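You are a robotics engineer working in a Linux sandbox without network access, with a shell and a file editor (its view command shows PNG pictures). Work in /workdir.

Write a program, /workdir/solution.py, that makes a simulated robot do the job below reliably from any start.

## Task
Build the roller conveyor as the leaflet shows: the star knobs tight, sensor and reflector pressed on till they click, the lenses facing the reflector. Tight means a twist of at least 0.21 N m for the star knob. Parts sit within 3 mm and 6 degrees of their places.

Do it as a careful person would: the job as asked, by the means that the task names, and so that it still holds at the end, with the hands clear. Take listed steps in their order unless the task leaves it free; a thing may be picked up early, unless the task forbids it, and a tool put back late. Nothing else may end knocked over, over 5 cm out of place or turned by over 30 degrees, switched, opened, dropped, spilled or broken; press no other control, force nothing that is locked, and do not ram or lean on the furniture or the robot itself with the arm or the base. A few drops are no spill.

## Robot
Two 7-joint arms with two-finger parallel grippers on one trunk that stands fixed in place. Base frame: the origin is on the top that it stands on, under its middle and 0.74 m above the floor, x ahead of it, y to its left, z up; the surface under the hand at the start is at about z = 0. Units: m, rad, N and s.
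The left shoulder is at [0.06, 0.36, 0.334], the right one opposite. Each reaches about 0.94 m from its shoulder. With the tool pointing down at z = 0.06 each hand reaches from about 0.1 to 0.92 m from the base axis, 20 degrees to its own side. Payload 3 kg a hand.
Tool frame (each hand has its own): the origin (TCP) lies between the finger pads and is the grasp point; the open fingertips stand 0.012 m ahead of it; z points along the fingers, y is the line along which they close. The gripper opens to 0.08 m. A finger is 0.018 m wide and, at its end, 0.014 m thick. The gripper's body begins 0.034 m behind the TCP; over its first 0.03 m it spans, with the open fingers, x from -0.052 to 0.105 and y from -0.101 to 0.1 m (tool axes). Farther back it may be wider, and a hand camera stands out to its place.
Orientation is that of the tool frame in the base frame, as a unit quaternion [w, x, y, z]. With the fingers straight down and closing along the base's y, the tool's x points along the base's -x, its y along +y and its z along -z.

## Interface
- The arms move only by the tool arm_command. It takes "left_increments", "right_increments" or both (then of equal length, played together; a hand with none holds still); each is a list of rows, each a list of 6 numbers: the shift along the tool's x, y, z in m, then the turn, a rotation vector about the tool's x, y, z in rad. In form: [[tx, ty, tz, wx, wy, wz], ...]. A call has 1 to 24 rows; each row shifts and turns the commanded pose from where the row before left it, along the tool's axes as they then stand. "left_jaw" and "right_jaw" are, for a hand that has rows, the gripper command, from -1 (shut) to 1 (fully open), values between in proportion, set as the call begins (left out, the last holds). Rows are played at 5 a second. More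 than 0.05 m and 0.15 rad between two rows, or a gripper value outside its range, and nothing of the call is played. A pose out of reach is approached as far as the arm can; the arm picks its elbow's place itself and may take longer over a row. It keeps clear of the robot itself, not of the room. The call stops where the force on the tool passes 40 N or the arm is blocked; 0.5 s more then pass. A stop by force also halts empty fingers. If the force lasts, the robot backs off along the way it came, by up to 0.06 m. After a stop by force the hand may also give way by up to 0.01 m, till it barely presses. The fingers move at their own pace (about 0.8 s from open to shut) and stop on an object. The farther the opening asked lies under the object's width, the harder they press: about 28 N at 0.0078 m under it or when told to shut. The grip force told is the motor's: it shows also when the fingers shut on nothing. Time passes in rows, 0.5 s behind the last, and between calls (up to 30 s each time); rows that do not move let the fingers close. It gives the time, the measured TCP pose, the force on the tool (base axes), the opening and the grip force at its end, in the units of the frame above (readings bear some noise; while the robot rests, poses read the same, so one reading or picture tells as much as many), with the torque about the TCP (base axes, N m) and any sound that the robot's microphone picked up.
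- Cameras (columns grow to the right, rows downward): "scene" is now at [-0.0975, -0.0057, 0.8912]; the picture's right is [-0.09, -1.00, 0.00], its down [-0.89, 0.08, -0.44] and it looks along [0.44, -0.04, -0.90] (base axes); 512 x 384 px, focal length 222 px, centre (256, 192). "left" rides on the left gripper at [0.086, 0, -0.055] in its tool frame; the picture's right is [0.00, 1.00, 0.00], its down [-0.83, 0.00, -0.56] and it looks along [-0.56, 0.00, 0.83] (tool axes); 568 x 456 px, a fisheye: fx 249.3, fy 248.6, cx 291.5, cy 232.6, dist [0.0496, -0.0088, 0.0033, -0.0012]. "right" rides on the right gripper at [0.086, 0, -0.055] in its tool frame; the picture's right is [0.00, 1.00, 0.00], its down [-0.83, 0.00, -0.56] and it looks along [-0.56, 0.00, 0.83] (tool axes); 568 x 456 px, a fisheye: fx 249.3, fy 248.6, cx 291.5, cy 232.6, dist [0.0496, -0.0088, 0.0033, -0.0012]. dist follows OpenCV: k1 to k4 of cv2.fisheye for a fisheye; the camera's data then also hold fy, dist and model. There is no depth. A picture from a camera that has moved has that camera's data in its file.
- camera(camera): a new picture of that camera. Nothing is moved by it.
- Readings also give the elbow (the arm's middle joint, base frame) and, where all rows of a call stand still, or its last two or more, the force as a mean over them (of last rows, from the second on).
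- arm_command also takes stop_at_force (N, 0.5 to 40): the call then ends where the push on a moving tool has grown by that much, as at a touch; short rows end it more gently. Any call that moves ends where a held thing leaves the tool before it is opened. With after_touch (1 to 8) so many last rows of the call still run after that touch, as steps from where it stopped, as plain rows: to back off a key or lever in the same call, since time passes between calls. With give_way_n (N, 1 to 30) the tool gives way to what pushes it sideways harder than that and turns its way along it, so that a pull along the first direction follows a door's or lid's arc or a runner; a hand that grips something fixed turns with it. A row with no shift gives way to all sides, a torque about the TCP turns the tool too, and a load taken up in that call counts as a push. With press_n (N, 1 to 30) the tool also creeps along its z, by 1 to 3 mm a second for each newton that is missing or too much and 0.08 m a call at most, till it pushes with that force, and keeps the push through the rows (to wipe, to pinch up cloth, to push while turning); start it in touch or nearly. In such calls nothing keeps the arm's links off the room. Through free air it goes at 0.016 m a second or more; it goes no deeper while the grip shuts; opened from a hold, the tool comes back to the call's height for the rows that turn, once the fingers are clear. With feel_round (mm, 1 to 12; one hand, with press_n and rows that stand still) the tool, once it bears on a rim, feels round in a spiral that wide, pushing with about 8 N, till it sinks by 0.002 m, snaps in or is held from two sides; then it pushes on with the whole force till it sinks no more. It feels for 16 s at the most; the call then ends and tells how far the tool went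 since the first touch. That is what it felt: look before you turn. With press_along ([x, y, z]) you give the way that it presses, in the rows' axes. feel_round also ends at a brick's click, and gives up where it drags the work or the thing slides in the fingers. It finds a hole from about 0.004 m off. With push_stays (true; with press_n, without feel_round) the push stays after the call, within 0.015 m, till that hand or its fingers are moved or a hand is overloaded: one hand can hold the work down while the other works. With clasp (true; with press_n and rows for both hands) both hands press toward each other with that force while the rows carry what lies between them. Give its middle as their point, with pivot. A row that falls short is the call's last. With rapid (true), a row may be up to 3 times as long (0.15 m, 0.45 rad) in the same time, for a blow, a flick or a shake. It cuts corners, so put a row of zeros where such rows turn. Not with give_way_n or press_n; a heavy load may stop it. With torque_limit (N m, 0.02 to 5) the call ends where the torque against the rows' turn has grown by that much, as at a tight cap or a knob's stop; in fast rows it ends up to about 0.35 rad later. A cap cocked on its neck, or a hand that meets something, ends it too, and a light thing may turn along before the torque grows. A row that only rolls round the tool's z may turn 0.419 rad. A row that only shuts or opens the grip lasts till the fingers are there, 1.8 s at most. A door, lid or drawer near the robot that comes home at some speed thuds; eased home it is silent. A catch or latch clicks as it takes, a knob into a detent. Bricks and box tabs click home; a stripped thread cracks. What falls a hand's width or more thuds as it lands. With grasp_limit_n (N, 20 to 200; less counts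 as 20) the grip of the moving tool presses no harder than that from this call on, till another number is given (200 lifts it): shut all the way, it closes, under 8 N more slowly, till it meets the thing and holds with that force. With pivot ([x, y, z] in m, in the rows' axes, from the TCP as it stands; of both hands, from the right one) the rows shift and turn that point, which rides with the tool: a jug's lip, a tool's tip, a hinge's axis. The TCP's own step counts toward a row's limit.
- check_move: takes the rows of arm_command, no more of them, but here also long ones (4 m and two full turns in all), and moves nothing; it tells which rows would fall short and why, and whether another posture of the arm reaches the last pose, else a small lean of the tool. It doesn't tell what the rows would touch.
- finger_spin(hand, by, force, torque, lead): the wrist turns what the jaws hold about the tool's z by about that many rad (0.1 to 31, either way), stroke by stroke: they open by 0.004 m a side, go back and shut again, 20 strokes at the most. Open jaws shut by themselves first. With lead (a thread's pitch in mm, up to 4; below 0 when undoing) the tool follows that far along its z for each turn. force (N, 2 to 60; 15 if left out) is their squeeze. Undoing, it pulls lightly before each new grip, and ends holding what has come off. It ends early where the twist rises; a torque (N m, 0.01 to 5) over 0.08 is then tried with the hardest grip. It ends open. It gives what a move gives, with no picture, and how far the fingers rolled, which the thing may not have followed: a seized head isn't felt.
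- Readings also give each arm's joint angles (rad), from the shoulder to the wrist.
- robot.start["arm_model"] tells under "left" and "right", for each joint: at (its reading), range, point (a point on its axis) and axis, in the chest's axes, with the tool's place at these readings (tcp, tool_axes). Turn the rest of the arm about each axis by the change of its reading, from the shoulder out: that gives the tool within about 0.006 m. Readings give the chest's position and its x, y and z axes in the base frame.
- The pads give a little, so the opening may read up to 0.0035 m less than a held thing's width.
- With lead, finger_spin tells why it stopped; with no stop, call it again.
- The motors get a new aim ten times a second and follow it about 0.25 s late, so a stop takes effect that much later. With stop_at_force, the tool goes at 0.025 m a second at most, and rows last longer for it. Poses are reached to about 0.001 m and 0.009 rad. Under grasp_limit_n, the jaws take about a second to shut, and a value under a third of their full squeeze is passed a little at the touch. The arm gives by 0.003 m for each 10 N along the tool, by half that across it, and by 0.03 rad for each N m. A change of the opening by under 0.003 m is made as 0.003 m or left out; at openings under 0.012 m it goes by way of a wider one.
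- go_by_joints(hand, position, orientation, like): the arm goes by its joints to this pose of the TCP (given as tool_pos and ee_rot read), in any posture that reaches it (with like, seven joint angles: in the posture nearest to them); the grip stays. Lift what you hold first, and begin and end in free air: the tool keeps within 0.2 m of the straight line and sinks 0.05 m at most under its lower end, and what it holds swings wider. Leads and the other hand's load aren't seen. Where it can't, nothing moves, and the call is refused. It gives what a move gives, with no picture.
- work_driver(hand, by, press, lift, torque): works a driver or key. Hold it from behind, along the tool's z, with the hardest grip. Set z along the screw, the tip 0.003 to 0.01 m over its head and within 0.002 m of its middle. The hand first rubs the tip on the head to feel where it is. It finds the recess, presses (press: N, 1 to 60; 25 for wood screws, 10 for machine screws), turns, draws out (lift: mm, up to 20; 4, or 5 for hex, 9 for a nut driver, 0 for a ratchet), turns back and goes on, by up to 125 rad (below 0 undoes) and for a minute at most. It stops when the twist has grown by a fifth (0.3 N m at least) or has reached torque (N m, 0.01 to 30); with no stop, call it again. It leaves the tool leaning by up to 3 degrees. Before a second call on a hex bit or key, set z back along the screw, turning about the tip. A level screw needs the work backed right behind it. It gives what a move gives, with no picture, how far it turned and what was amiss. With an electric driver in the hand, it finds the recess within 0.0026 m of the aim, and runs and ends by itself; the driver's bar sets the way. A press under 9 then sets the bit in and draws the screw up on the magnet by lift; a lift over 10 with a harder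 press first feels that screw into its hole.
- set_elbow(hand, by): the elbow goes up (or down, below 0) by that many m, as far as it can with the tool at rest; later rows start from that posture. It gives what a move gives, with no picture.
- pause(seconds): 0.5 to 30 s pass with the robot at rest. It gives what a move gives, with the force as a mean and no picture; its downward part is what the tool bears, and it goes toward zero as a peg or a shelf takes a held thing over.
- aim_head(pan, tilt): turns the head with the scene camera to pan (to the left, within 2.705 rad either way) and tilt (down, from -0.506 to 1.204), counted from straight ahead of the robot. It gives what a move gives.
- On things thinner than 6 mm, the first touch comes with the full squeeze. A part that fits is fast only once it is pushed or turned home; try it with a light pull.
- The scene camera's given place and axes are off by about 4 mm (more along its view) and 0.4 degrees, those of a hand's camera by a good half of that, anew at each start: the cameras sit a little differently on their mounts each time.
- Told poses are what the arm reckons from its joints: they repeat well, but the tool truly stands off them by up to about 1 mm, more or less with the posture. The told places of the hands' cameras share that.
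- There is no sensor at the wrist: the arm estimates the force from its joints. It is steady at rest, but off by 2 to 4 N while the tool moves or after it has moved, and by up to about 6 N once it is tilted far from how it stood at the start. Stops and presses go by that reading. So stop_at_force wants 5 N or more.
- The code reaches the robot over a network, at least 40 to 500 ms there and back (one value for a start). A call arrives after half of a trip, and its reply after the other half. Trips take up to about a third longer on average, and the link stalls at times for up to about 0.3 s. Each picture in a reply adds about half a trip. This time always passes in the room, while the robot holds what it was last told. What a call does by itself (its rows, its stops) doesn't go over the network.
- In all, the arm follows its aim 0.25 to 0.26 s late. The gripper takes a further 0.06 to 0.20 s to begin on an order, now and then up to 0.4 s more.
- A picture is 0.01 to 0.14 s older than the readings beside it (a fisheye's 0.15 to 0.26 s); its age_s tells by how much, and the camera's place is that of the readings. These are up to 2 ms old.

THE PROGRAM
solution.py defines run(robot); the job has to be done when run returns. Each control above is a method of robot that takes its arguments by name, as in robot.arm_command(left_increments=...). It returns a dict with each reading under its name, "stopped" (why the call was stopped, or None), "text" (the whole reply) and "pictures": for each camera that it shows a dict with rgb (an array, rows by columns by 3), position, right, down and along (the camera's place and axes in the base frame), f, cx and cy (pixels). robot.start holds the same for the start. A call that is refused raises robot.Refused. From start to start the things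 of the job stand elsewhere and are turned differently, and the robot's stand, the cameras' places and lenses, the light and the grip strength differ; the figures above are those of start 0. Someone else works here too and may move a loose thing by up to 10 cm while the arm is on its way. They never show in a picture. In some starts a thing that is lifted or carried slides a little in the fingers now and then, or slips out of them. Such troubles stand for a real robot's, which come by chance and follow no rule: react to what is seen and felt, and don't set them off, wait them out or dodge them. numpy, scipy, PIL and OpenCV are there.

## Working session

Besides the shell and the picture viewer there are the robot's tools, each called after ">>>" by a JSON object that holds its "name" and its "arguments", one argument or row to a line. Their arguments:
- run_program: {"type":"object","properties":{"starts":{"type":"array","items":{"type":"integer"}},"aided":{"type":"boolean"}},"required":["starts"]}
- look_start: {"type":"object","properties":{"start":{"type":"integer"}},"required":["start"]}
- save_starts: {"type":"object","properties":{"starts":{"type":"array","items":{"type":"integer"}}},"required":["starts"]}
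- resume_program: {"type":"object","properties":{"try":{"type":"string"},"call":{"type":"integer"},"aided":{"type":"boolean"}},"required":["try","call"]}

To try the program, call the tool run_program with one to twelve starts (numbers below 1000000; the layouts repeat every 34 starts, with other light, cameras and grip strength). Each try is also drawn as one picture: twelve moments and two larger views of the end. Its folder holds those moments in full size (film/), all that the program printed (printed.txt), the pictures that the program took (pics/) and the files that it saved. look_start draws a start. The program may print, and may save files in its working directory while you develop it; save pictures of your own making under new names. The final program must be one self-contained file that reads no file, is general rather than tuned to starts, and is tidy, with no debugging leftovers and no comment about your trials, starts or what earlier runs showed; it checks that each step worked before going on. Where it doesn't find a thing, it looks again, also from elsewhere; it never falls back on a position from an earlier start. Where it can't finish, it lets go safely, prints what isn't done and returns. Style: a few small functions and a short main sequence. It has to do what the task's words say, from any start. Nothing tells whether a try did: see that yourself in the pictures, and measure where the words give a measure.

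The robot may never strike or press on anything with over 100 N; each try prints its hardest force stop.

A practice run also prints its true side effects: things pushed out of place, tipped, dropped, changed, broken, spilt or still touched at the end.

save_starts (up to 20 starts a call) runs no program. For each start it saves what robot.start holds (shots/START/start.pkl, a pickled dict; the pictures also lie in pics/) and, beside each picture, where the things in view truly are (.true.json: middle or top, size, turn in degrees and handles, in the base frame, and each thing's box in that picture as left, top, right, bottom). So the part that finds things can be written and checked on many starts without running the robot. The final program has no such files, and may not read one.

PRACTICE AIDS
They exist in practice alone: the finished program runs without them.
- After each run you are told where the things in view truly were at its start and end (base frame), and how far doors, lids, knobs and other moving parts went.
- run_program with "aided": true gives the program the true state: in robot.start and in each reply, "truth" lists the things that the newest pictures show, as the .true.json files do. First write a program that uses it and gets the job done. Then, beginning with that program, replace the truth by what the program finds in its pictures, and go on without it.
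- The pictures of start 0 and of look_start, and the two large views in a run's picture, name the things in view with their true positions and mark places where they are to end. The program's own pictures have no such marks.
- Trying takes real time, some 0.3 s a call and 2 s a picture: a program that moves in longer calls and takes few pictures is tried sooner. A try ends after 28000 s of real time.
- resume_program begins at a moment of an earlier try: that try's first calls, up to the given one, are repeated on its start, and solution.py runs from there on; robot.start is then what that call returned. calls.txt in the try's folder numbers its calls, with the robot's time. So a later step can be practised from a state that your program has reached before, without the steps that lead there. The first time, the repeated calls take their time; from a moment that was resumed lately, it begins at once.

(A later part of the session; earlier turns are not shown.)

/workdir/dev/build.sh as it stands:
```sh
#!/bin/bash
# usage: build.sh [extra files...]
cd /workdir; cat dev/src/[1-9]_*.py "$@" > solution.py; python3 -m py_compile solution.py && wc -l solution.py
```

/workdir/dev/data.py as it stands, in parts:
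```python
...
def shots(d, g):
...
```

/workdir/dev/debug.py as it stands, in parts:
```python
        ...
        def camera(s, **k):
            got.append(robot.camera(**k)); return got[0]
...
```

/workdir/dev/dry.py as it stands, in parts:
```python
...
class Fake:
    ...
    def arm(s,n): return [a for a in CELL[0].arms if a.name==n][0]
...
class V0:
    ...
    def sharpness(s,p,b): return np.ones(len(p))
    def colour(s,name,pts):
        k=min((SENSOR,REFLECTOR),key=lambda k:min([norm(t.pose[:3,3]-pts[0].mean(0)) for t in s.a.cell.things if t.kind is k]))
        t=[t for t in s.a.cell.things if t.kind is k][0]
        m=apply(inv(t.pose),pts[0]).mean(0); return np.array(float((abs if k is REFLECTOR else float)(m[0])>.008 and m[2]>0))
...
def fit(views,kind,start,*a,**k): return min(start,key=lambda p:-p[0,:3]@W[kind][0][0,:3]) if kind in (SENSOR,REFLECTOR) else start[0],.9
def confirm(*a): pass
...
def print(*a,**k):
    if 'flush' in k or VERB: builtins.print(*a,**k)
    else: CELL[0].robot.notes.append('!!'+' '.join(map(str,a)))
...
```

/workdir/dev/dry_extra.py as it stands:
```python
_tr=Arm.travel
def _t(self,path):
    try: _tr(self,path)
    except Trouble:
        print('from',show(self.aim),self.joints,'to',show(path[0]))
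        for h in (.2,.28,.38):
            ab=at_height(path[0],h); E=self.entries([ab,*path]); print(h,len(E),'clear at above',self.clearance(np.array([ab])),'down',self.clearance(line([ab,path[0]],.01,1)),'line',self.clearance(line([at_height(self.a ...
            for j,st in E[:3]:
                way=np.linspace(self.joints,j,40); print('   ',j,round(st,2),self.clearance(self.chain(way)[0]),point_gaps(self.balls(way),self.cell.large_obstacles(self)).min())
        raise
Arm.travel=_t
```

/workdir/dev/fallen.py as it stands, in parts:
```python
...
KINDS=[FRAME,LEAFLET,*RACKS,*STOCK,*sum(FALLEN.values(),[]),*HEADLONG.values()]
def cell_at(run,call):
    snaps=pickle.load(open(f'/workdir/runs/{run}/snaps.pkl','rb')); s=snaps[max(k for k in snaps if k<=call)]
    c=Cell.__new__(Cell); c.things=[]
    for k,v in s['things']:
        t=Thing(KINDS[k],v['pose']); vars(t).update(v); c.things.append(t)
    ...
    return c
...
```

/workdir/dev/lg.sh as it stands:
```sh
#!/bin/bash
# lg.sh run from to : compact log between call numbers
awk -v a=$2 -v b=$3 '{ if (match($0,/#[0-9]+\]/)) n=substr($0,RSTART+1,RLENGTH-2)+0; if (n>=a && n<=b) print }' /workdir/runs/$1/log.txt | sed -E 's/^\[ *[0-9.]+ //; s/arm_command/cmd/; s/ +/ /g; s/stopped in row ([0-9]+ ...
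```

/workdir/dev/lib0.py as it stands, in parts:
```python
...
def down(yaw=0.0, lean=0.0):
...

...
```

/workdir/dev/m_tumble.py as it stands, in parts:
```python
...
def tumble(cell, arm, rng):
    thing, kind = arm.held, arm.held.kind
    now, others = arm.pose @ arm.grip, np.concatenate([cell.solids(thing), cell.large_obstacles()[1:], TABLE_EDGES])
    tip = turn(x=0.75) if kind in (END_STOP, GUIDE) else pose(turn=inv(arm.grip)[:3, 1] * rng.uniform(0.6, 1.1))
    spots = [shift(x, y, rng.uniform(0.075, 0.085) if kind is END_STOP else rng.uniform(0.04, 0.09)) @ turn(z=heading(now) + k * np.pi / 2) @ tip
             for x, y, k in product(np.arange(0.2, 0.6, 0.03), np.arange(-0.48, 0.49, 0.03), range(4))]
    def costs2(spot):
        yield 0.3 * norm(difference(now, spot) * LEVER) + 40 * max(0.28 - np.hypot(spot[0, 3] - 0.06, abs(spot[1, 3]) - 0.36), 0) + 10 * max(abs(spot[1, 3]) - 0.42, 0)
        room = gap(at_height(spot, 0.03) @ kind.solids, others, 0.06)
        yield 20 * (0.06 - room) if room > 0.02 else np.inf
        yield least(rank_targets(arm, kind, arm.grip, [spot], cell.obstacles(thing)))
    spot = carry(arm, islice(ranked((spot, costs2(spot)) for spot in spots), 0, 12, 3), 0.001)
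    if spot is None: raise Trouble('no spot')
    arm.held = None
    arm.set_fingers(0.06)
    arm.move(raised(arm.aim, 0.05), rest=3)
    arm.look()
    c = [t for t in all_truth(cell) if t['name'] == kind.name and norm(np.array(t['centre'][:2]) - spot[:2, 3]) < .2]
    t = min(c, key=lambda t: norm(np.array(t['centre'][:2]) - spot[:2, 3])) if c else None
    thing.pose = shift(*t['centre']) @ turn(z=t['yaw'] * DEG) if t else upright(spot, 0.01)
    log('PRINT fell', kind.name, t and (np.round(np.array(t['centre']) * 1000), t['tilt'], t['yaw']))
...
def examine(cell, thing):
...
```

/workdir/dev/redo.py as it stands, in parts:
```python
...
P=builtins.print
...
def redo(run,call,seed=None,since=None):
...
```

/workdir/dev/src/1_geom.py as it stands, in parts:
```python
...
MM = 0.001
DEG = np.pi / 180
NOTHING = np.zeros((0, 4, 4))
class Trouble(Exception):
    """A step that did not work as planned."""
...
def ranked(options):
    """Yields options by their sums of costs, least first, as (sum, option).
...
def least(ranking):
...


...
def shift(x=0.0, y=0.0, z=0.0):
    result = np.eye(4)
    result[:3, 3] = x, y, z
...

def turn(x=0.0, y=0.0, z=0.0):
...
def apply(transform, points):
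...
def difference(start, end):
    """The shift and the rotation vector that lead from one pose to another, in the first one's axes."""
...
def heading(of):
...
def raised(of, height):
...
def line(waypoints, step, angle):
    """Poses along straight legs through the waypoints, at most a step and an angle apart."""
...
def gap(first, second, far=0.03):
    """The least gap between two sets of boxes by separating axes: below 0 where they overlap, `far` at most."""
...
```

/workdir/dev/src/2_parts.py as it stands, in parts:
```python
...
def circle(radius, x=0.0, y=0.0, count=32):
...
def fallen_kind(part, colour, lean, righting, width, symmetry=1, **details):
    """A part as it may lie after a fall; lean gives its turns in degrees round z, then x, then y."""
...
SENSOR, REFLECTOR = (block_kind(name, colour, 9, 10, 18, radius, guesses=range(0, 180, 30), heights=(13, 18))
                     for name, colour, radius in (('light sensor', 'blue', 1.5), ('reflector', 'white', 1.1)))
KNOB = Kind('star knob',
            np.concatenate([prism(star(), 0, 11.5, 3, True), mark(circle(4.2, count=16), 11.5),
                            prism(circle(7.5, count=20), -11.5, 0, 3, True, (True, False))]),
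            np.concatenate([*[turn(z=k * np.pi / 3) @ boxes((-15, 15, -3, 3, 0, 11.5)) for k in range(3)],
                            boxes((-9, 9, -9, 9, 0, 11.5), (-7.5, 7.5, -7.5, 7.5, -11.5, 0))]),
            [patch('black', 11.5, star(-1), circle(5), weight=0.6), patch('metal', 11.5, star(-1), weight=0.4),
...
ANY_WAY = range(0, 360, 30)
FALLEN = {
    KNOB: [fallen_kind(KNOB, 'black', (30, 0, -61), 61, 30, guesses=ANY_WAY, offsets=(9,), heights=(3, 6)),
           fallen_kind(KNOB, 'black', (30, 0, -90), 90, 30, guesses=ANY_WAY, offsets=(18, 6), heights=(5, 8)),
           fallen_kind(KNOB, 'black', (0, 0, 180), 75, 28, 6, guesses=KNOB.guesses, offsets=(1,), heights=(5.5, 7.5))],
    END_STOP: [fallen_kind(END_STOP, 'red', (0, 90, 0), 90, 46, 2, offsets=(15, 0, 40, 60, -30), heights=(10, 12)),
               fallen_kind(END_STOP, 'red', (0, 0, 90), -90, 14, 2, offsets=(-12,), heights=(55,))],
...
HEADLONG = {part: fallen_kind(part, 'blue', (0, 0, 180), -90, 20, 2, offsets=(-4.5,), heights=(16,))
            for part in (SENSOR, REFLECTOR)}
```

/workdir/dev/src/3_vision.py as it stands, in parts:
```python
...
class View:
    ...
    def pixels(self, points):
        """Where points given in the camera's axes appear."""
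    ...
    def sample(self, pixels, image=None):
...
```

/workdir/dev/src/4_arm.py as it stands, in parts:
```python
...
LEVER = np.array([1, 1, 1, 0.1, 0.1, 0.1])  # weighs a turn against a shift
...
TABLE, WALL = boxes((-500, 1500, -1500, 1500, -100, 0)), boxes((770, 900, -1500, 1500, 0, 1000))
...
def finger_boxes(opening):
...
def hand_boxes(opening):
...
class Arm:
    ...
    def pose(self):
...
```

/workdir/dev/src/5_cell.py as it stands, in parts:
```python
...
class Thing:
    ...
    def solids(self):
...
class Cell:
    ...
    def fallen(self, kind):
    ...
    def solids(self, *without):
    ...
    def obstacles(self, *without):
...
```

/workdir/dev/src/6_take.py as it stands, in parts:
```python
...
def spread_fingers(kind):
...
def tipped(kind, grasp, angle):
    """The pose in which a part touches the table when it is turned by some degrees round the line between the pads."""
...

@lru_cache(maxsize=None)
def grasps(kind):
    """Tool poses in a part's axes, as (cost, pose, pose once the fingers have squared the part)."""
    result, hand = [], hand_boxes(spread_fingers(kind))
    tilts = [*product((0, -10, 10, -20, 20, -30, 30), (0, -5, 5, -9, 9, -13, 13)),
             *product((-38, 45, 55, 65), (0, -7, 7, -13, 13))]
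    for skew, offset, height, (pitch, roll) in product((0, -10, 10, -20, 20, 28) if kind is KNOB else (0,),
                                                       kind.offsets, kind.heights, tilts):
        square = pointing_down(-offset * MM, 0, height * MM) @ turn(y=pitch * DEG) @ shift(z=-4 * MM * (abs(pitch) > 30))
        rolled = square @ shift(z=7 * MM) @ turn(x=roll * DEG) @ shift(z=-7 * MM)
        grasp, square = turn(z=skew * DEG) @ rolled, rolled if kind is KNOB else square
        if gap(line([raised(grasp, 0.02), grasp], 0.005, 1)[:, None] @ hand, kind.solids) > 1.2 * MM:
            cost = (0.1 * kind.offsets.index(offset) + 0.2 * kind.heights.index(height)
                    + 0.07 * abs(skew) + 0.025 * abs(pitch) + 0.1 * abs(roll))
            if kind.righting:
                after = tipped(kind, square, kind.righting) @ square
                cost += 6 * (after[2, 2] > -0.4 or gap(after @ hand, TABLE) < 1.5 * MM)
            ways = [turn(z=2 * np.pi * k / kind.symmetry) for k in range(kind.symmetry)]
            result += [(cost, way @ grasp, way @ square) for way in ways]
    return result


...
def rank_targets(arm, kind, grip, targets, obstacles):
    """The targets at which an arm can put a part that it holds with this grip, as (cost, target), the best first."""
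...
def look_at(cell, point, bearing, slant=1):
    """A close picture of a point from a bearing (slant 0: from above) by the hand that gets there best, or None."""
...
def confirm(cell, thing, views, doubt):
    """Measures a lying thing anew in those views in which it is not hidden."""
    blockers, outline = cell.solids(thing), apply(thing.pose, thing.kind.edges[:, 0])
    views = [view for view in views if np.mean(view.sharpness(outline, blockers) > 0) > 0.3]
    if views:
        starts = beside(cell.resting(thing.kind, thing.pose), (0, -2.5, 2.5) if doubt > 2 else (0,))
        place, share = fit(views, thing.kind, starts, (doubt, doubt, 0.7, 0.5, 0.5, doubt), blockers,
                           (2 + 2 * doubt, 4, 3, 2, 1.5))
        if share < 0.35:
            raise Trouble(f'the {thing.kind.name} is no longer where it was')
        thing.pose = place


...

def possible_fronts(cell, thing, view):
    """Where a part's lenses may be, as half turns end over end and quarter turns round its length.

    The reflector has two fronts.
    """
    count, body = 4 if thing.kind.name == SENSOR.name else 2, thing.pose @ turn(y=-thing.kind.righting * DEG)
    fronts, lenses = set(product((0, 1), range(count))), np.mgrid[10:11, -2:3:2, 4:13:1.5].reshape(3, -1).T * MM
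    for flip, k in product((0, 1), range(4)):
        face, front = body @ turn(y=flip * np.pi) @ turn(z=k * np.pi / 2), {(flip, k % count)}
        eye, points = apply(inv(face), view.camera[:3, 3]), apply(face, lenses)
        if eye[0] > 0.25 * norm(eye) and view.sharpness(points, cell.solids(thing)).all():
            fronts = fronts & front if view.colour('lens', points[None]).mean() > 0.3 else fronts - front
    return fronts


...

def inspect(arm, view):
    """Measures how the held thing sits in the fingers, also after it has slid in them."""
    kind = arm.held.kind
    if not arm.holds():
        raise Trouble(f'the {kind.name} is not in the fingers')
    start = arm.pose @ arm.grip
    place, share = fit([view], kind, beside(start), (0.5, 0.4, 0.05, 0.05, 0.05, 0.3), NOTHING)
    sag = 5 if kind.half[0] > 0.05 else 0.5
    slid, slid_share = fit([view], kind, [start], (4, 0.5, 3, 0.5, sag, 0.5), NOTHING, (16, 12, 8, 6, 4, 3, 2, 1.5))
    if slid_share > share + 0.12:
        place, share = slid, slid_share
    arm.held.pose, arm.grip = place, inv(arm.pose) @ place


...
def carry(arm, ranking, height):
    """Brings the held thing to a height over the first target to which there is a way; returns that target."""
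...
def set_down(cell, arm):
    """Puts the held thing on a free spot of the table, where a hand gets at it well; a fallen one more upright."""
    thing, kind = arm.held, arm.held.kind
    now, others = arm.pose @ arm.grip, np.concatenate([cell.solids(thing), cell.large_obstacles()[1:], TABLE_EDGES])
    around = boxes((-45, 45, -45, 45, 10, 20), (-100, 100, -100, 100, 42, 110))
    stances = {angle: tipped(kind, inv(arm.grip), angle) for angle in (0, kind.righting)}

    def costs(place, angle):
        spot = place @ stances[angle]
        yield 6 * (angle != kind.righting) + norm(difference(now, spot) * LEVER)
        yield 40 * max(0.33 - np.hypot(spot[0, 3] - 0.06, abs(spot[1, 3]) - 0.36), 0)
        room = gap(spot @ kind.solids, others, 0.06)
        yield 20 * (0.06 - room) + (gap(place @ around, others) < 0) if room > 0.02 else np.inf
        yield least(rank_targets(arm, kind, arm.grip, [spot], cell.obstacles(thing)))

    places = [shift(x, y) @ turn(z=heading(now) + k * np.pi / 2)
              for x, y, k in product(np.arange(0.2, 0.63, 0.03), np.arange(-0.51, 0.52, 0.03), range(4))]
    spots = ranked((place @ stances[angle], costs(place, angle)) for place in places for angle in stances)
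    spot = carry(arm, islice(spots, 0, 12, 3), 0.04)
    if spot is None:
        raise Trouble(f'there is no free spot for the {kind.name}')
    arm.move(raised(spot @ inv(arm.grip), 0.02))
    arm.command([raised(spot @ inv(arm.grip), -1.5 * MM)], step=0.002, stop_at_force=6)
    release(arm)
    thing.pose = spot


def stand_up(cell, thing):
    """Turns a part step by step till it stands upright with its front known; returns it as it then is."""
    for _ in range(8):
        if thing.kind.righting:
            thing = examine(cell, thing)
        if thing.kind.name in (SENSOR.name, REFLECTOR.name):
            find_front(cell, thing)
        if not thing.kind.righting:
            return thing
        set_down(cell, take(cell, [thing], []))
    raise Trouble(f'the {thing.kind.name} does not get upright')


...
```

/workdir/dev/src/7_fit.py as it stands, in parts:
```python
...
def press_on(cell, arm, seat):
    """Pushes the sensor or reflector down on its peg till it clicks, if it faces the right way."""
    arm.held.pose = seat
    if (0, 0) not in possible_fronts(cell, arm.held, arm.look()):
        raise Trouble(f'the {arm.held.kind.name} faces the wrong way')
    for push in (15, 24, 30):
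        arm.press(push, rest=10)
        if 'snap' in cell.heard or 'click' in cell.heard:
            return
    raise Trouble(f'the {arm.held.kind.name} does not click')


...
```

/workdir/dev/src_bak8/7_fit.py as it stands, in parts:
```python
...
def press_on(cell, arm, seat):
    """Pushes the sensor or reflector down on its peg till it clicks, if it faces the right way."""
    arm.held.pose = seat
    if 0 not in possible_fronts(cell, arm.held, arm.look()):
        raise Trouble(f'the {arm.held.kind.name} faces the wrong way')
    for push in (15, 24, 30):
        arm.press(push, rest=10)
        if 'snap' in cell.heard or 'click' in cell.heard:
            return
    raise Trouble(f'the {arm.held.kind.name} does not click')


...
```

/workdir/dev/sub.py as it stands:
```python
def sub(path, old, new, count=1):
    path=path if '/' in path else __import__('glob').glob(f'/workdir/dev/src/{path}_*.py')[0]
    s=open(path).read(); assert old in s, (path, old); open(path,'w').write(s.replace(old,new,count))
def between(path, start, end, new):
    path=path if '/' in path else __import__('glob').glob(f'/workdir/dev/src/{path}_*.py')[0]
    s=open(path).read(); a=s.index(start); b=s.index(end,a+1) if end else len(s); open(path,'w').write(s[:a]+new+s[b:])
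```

```bash
cd /workdir && PYTHONPATH=dev python3 - <<'E'
from sub import *
between('6','def possible_fronts','def inspect','''def views_round(cell, thing):
    """Yields close pictures of a thing from one side after another, and measures it anew in each."""
    for view in filter(None, (look_at(cell, thing.pose[:3, 3], np.pi + aside) for aside in (0, 1, -1, 2, -2, 3))):
        confirm(cell, thing, [view], 3)
        yield view


def inverted(cell, thing, view):
    """Tells by the dark socket in its foot whether a sensor or reflector is noted end over end; None if no end shows."""
    body = thing.pose @ turn(y=-thing.kind.righting * DEG)
    eye = apply(inv(body), view.camera[:3, 3])
    points = apply(body, np.c_[np.vstack([circle(1.5), circle(7)]), np.full(64, 18 * np.sign(eye[2]))] * MM)
    if abs(eye[2]) - 18 * MM < 0.4 * norm(eye) or not view.sharpness(points, cell.solids(thing)).all():
        return None
    middle, rim = np.median(view.sample(view.pixels(apply(inv(view.camera), points.reshape(2, -1, 3)))).sum(2), axis=1)
    return (middle < 0.66 * rim) == (eye[2] > 0)


def find_foot(cell, thing):
    """Looks at a lying sensor or reflector and turns its pose so that righting it brings its foot down."""
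    for view in views_round(cell, thing):
        wrong = inverted(cell, thing, view)
        if wrong is not None:
            thing.pose = thing.pose @ turn(z=wrong * np.pi)
            return


def possible_fronts(cell, thing, view):
    """The quarter turns that may bring a part's x to its front, where the lenses are. The reflector has two fronts."""
    count = 4 if thing.kind is SENSOR else 2
    fronts, lenses = set(range(count)), np.mgrid[10:11, -2:3:2, 1:13:1.5].reshape(3, -1).T * MM
    for k in range(4):
        face = thing.pose @ turn(z=k * np.pi / 2)
        eye, points = apply(inv(face), view.camera[:3, 3]), apply(face, lenses)
        if eye[0] > 0.25 * norm(eye) and view.sharpness(points, cell.solids(thing)).all():
            fronts = fronts & {k % count} if view.colour('lens', points[None]).mean() > 0.3 else fronts - {k % count}
    return fronts


def find_front(cell, thing):
    """Looks at a standing sensor or reflector and turns its pose so that x points out of its front."""
    views, fronts = [], {0, 1, 2, 3}
    for view in views_round(cell, thing):
        if inverted(cell, thing, view):
            thing.kind = HEADLONG[thing.kind]
            return
        views.append(view)
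        fronts &= possible_fronts(cell, thing, view)
        if len(fronts) < 2:
            break
    if len(fronts) not in (1, 2):
        raise Trouble(f'the front of the {thing.kind.name} is not to be seen')
    faces = [thing.pose @ turn(z=k * np.pi / 2) for k in fronts]
    thing.pose = fit(views, thing.kind, faces, (1, 1, 0.5, 0.5, 0.5, 2), cell.solids(thing))[0]
    if thing.kind is REFLECTOR and (inv(cell.frame.pose) @ thing.pose)[0, 0] < 0:
        thing.pose = thing.pose @ turn(z=np.pi)


''')
sub('7',"(0, 0) not in possible_fronts","0 not in possible_fronts")
sub('6','''        if thing.kind.name in (SENSOR.name, REFLECTOR.name):
            find_front(cell, thing)
''','''        if thing.kind in (SENSOR, REFLECTOR):
            find_front(cell, thing)
        elif thing.kind in FALLEN[SENSOR] + FALLEN[REFLECTOR]:
            find_foot(cell, thing)
''')
sub('6','''@lru_cache(maxsize=None)
def grasps''','''def rights(kind, grasp):
    """Tells whether a hand with this grasp can right a part and still keep off the table."""
    after = tipped(kind, grasp, kind.righting) @ grasp
    return after[2, 2] < -0.4 and gap(after @ hand_boxes(spread_fingers(kind)), TABLE) > 1.5 * MM


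@lru_cache(maxsize=None)
def grasps''')
sub('6','''            if kind.righting:
                after = tipped(kind, square, kind.righting) @ square
                cost += 6 * (after[2, 2] > -0.4 or gap(after @ hand, TABLE) < 1.5 * MM)
''','''            if kind.righting and not rights(kind, square):
                cost += 6
''')
between('6','''    stances = {angle''','''    spot = carry(arm, islice''','''    angle = kind.righting * rights(kind, inv(arm.grip))
    stance = tipped(kind, inv(arm.grip), angle)
    grips = [arm.grip] if angle == kind.righting else [arm.grip, inv(min(grasps(kind), key=lambda entry: entry[0])[1])]

    def costs(place):
        spot = place @ stance
        yield norm(difference(now, spot) * LEVER)
        yield 40 * max(0.33 - np.hypot(spot[0, 3] - 0.06, abs(spot[1, 3]) - 0.36), 0)
        room = gap(spot @ kind.solids, others, 0.06)
        yield 20 * (0.06 - room) + (gap(place @ around, others) < 0) if room > 0.02 else np.inf
        yield from (least(rank_targets(arm, kind, grip, [spot], cell.obstacles(thing))) for grip in grips)

    places = [shift(x, y) @ turn(z=heading(now) + k * np.pi / 2)
              for x, y, k in product(np.arange(0.2, 0.63, 0.03), np.arange(-0.51, 0.52, 0.03), range(4))]
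    spots = ranked((place @ stance, costs(place)) for place in places)
''')
sub('6',"if share < 0.35:\n            raise Trouble(f'the {thing.kind.name} is no longer","if share < (0.25 if thing.kind.righting else 0.35):\n            raise Trouble(f'the {thing.kind.name} is no longer")
sub('2','''           fallen_kind(KNOB, 'black', (30, 0, -90), 90, 30, guesses=ANY_WAY, offsets=(18, 6), heights=(5, 8)),
''','''           fallen_kind(KNOB, 'black', (0, 0, -52), 52, 28, guesses=ANY_WAY, offsets=(9,), heights=(3, 6)),
           fallen_kind(KNOB, 'black', (30, 0, -90), 90, 30, guesses=ANY_WAY, offsets=(16, 6), heights=(5, 8)),
''')
E
cat > /tmp/t1.py <<'E'
exec(open('/workdir/dev/redo.py').read())
for kind in FALLEN[KNOB]:
    G=grasps(kind); 
    bad=[(c,g) for c,g,s in G if gap(s@shift(z=-3*MM)@finger_boxes(kind.width-3*MM),kind.solids)>=0]
    P(kind.name,kind.righting,kind.height,len(G),sum(c<6 for c,g,s in G),len(bad),sorted({(round(c,2),round(g[0,3]*1e3),round(g[2,3]*1e3),round(np.degrees(np.arccos(-g[2,2])))) for c,g,s in G if c<1.2})[:8], sorted({(round(g[2,3]*1e3),round(np.degrees(np.arccos(-g[2,2])))) for c,g in bad})[:8])
E
OMP_NUM_THREADS=1 python3 /tmp/t1.py 2>&1 | tail
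```

```text
star knob 61 0.014774303258204445 138 52 0 [(0.25, -9, 3, 10), (0.45, -9, 6, 10), (0.5, -9, 3, 20), (0.7, -9, 6, 20), (0.75, -9, 3, 11), (0.75, -9, 3, 30), (0.95, -11, 6, 38), (0.95, -9, 6, 11)] []
star knob 52 0.01594630206339532 138 66 0 [(0.0, -9, 3, 0), (0.2, -9, 6, 0), (0.25, -9, 3, 10), (0.45, -9, 6, 10), (0.5, -9, 3, 5), (0.5, -9, 3, 20), (0.7, -9, 6, 5), (0.7, -9, 6, 20)] []
star knob 90 0.013765805034418176 276 20 5 [(0.95, -18, 8, 38), (1.05, -8, 8, 38), (1.15, -18, 11, 38)] [(11, 38), (11, 39), (11, 40)]
star knob 75 0.011500000000000002 828 144 0 [(0.75, -1, 6, 30), (0.75, 0, 6, 30), (0.75, 1, 6, 30), (0.95, -3, 9, 38), (0.95, -2, 9, 38), (0.95, -1, 8, 30), (0.95, 0, 8, 30), (0.95, 1, 8, 30)] []
```

```bash
cd /workdir && PYTHONPATH=dev python3 - <<'E'
from sub import *
sub('2','offsets=(16, 6)','offsets=(18, 6)')
sub('6',"result, hand = [], hand_boxes(spread_fingers(kind))","result, hand, pads = [], hand_boxes(spread_fingers(kind)), shift(z=-3 * MM) @ finger_boxes(kind.width - 3 * MM)")
sub('6','''        if gap(line([raised(grasp, 0.02), grasp], 0.005, 1)[:, None] @ hand, kind.solids) > 1.2 * MM:
''','''        way_in = line([raised(grasp, 0.02), grasp], 0.005, 1)[:, None] @ hand
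        if gap(way_in, kind.solids) > 1.2 * MM and gap(square @ pads, kind.solids) < 0:
''')
E
OMP_NUM_THREADS=1 python3 /tmp/t1.py 2>&1 | tail -4; cat > /tmp/t5.py <<'E'
import sys; sys.argv=['x']
__name__='m'; exec(open('/workdir/dev/fallen.py').read())
V,st=shots('runs/032_start8',globals())
KINDS.pop(KINDS.index(FALLEN[KNOB][1]))
for ns,call in (((66,67,68),306),((74,75,76),337)):
    c=cell_at('032_start8',call); t=min([t for t in c.things if t.kind.name==KNOB.name],key=lambda t:norm(t.pose[:2,3]-(.509,-.468)))
    it=iter(V[n] for n in ns); look_at=lambda *a:next(it,None)
    r=examine(c,t); print(r.kind.righting,r.pose[:3,3]*1e3,heading(r.pose)/DEG, fit([V[n] for n in ns],r.kind,[r.pose],(1,1,1,1,1,1),NOTHING)[1])
E
python3 /tmp/t5.py
```

```text
star knob 61 0.014774303258204445 138 52 0 [(0.25, -9, 3, 10), (0.45, -9, 6, 10), (0.5, -9, 3, 20), (0.7, -9, 6, 20), (0.75, -9, 3, 11), (0.75, -9, 3, 30), (0.95, -11, 6, 38), (0.95, -9, 6, 11)] []
star knob 52 0.01594630206339532 138 66 0 [(0.0, -9, 3, 0), (0.2, -9, 6, 0), (0.25, -9, 3, 10), (0.45, -9, 6, 10), (0.5, -9, 3, 5), (0.5, -9, 3, 20), (0.7, -9, 6, 5), (0.7, -9, 6, 20)] []
star knob 90 0.013765805034418176 266 24 0 [(0.75, -18, 5, 30), (0.95, -18, 8, 30), (1.05, -8, 8, 38)] []
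star knob 75 0.011500000000000002 828 144 0 [(0.75, -1, 6, 30), (0.75, 0, 6, 30), (0.75, 1, 6, 30), (0.95, -3, 9, 38), (0.95, -2, 9, 38), (0.95, -1, 8, 30), (0.95, 0, 8, 30), (0.95, 1, 8, 30)] []
52 [ 508.1 -469.9   15.5] 57.8199370541509 0.5979663681018406
0 [ 379.  -480.8   11.2] -4.415474150372975 0.6491707546633386
```

```bash
cd /workdir && dev/lg.sh 032_start6 72 82 190 | tail -9; echo; dev/lg.sh 032_start10 80 89 190| tail -5; grep "find" runs/032_start10/log.txt | grep "sensor\|reflector" | cut -c1-150| head -4; echo; dev/lg.sh 032_start25 128 137 190 | tail -5;  grep "find star" runs/032_start25/log.txt | cut -c1-290| head -2
```

```text
#73] REFUSED go_by_joints was refused: it found no way there; nothing moved [ 0.34 -0.3 0.2 ] [ 1.16 0.53 0.1 1.78 -1.19 0.71 0.47]
#75] cmd left 2  [ 350. -207.6 360. ] F [-0.9 0. -1.1] T -0.24 w 0.0134 
#76] go_by_joints left 0  [380. 0.7 199.4] F [-1. -2.9 -0.8] T 0.07 w 0.0134 {like: array([ 1.24, -0.05, -0.41, 2.58, -1.79, 0.39, 0.82]), off: 0.27}
#78] cmd left 9  [ 337.9 -296.2 91.7] F [-0.3 0.7 -1.4] T -0.21 w 0.0134 
#79] cmd left 1 {left_jaw: 0.5} [ 338.2 -296.4 92. ] F [-0.5 0.8 -0.4] T -0.21 w 0.0602 
#80] cmd left 5  [ 338.2 -296.4 92. ] F [-0.4 0.8 -0.4] T -0.22 w 0.0602 {left hand out of reach, approached as far as the arm can: row 1 (row 1: the arm would meet the other arm; short by 0
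#81] cmd left 10 {saf: 12} [ 337. -296.5 92.9] F [ 0. -0.1 0.2] T -0.2 w 0.0602 {left hand out of reach, approached as far as the arm can: row 1 (row 1: the arm would meet the other arm; sho
#81] PRINT the left hand was held up: it fell short
#82] cmd left 1 {left_jaw: 0.7049999999999998} [ 338.3 -296.4 92.8] F [ 0.1 -0.5 0.3] T -0.17 w 0.068 

#87] cmd left 24  [334.4 415.7 113. ] F [ 1.7 0.6 -2.4] T 0.05 w 0.0256 
#88] cmd left 2  [334. 415.1 81.5] F [ 2.3 0.8 -1.7] T -0.11 w 0.0256 
#89] look left 19
#89] fit end stop [19] [-1.19 -0.16 0.08][ 0.01 0.14 -2.57] 0.12 ERR [-1.2 -0.2 16.1] yaw 13.4 tilt 0.1/90
#89] PRINT the end stop is no longer where it was
[  56.9 #45] find light sensor [0, 1, 5, 6] ['[ 287.15 -284.04   17.06][ -0.21   0.16 161.16]']
[  56.9 #45] find reflector [0, 1, 5, 6] ['[252.89 438.5   16.9 ][ 0.06  0.01 11.83]']
[ 172.6 #111] find light sensor [20, 21, 22, 23] ['90[344.05 318.09   7.33][ -0.04  -0.05 -99.32]']
[ 172.6 #111] find reflector [20, 21, 22, 23] ['[252.12 439.03  16.6 ][ 0.1  -0.    9.96]']

#135] fit star knob [27] [-0.77 -0.21 0.24][ 0.04 -0.19 0.36] 0.62 ERR [-0.4 1.2 -0.3] yaw 0.3 tilt 0.2/0
#136] cmd left 2  [ 290.8 -177.4 47.4] F [-1.2 0.4 -0.3] T 0.02 w 0.0365 
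#137] look left 28
#137] fit star knob [28] [ 0.32 -0.23 -0.06][0. 0.01 0.02] 0.01 ERR [-44.2 33.2 -0.6] yaw 7.3 tilt 0.0/0
#137] PRINT the star knob is no longer where it was
[  68.3 #43] find star knob [0, 1, 5, 6] ['[ 291.26 -177.57   11.63][-0.04 -0.02  4.96]', '[ 268.91 -231.89   11.26][-0.05 -0.03 21.44]', '[168.93 290.61  13.51][-0.02 -0.07 11.42]', '[299.73 315.62  13.41][ 0.01 -0.   -4.72]']
[ 293.3 #157] find star knob [29, 30, 31, 32] ['75[ 156.05 -115.72   12.05][  0.04  -0.   -21.54]', '[ 338.93 -205.91   12.  ][-0.05 -0.02 59.15]', '[299.24 315.65  13.25][ 0.04 -0.03 -4.7 ]', '[168.97 290.79  13.66][-0.05 -0.09 12.04]']
```

```bash
cd /workdir && dev/build.sh dev/debug.py && python3 -c "import ast;ast.parse(open('solution.py').read())" && OMP_NUM_THREADS=1 timeout 500 python3 dev/dry.py - 5 2>&1 | tail -3
```

```text
1860 solution.py
  File "<string>", line 1262, in inverted
AttributeError: 'V0' object has no attribute 'sample'
5 FAIL AttributeError("'V0' object has no attribute 'sample'") sim584s real51s calls283 push0 
```

```bash
cd /workdir && grep -n "possible_fronts\|find_front\|def confirm\|confirm *=" dev/dry.py | head; sed -i 's/^\(for s in map(int\)/inverted=lambda *a:False\n\1/' dev/dry.py && OMP_NUM_THREADS=1 timeout 500 python3 dev/dry.py - 5 2>&1 | tail -3
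```

```text
77:def confirm(*a): pass
5 ok sim698s real70s calls341 push0 sensor[ 281 -403] r yaw-14 tilt[ 0 45] off[-3. 21.] slide[0 0] room22.9 2s | stop[ 206 -314] r yaw96 tilt[ 0 65] off[54. 16.] slide[0 0] room6.7 5s | setdown[ 560 -450]
```

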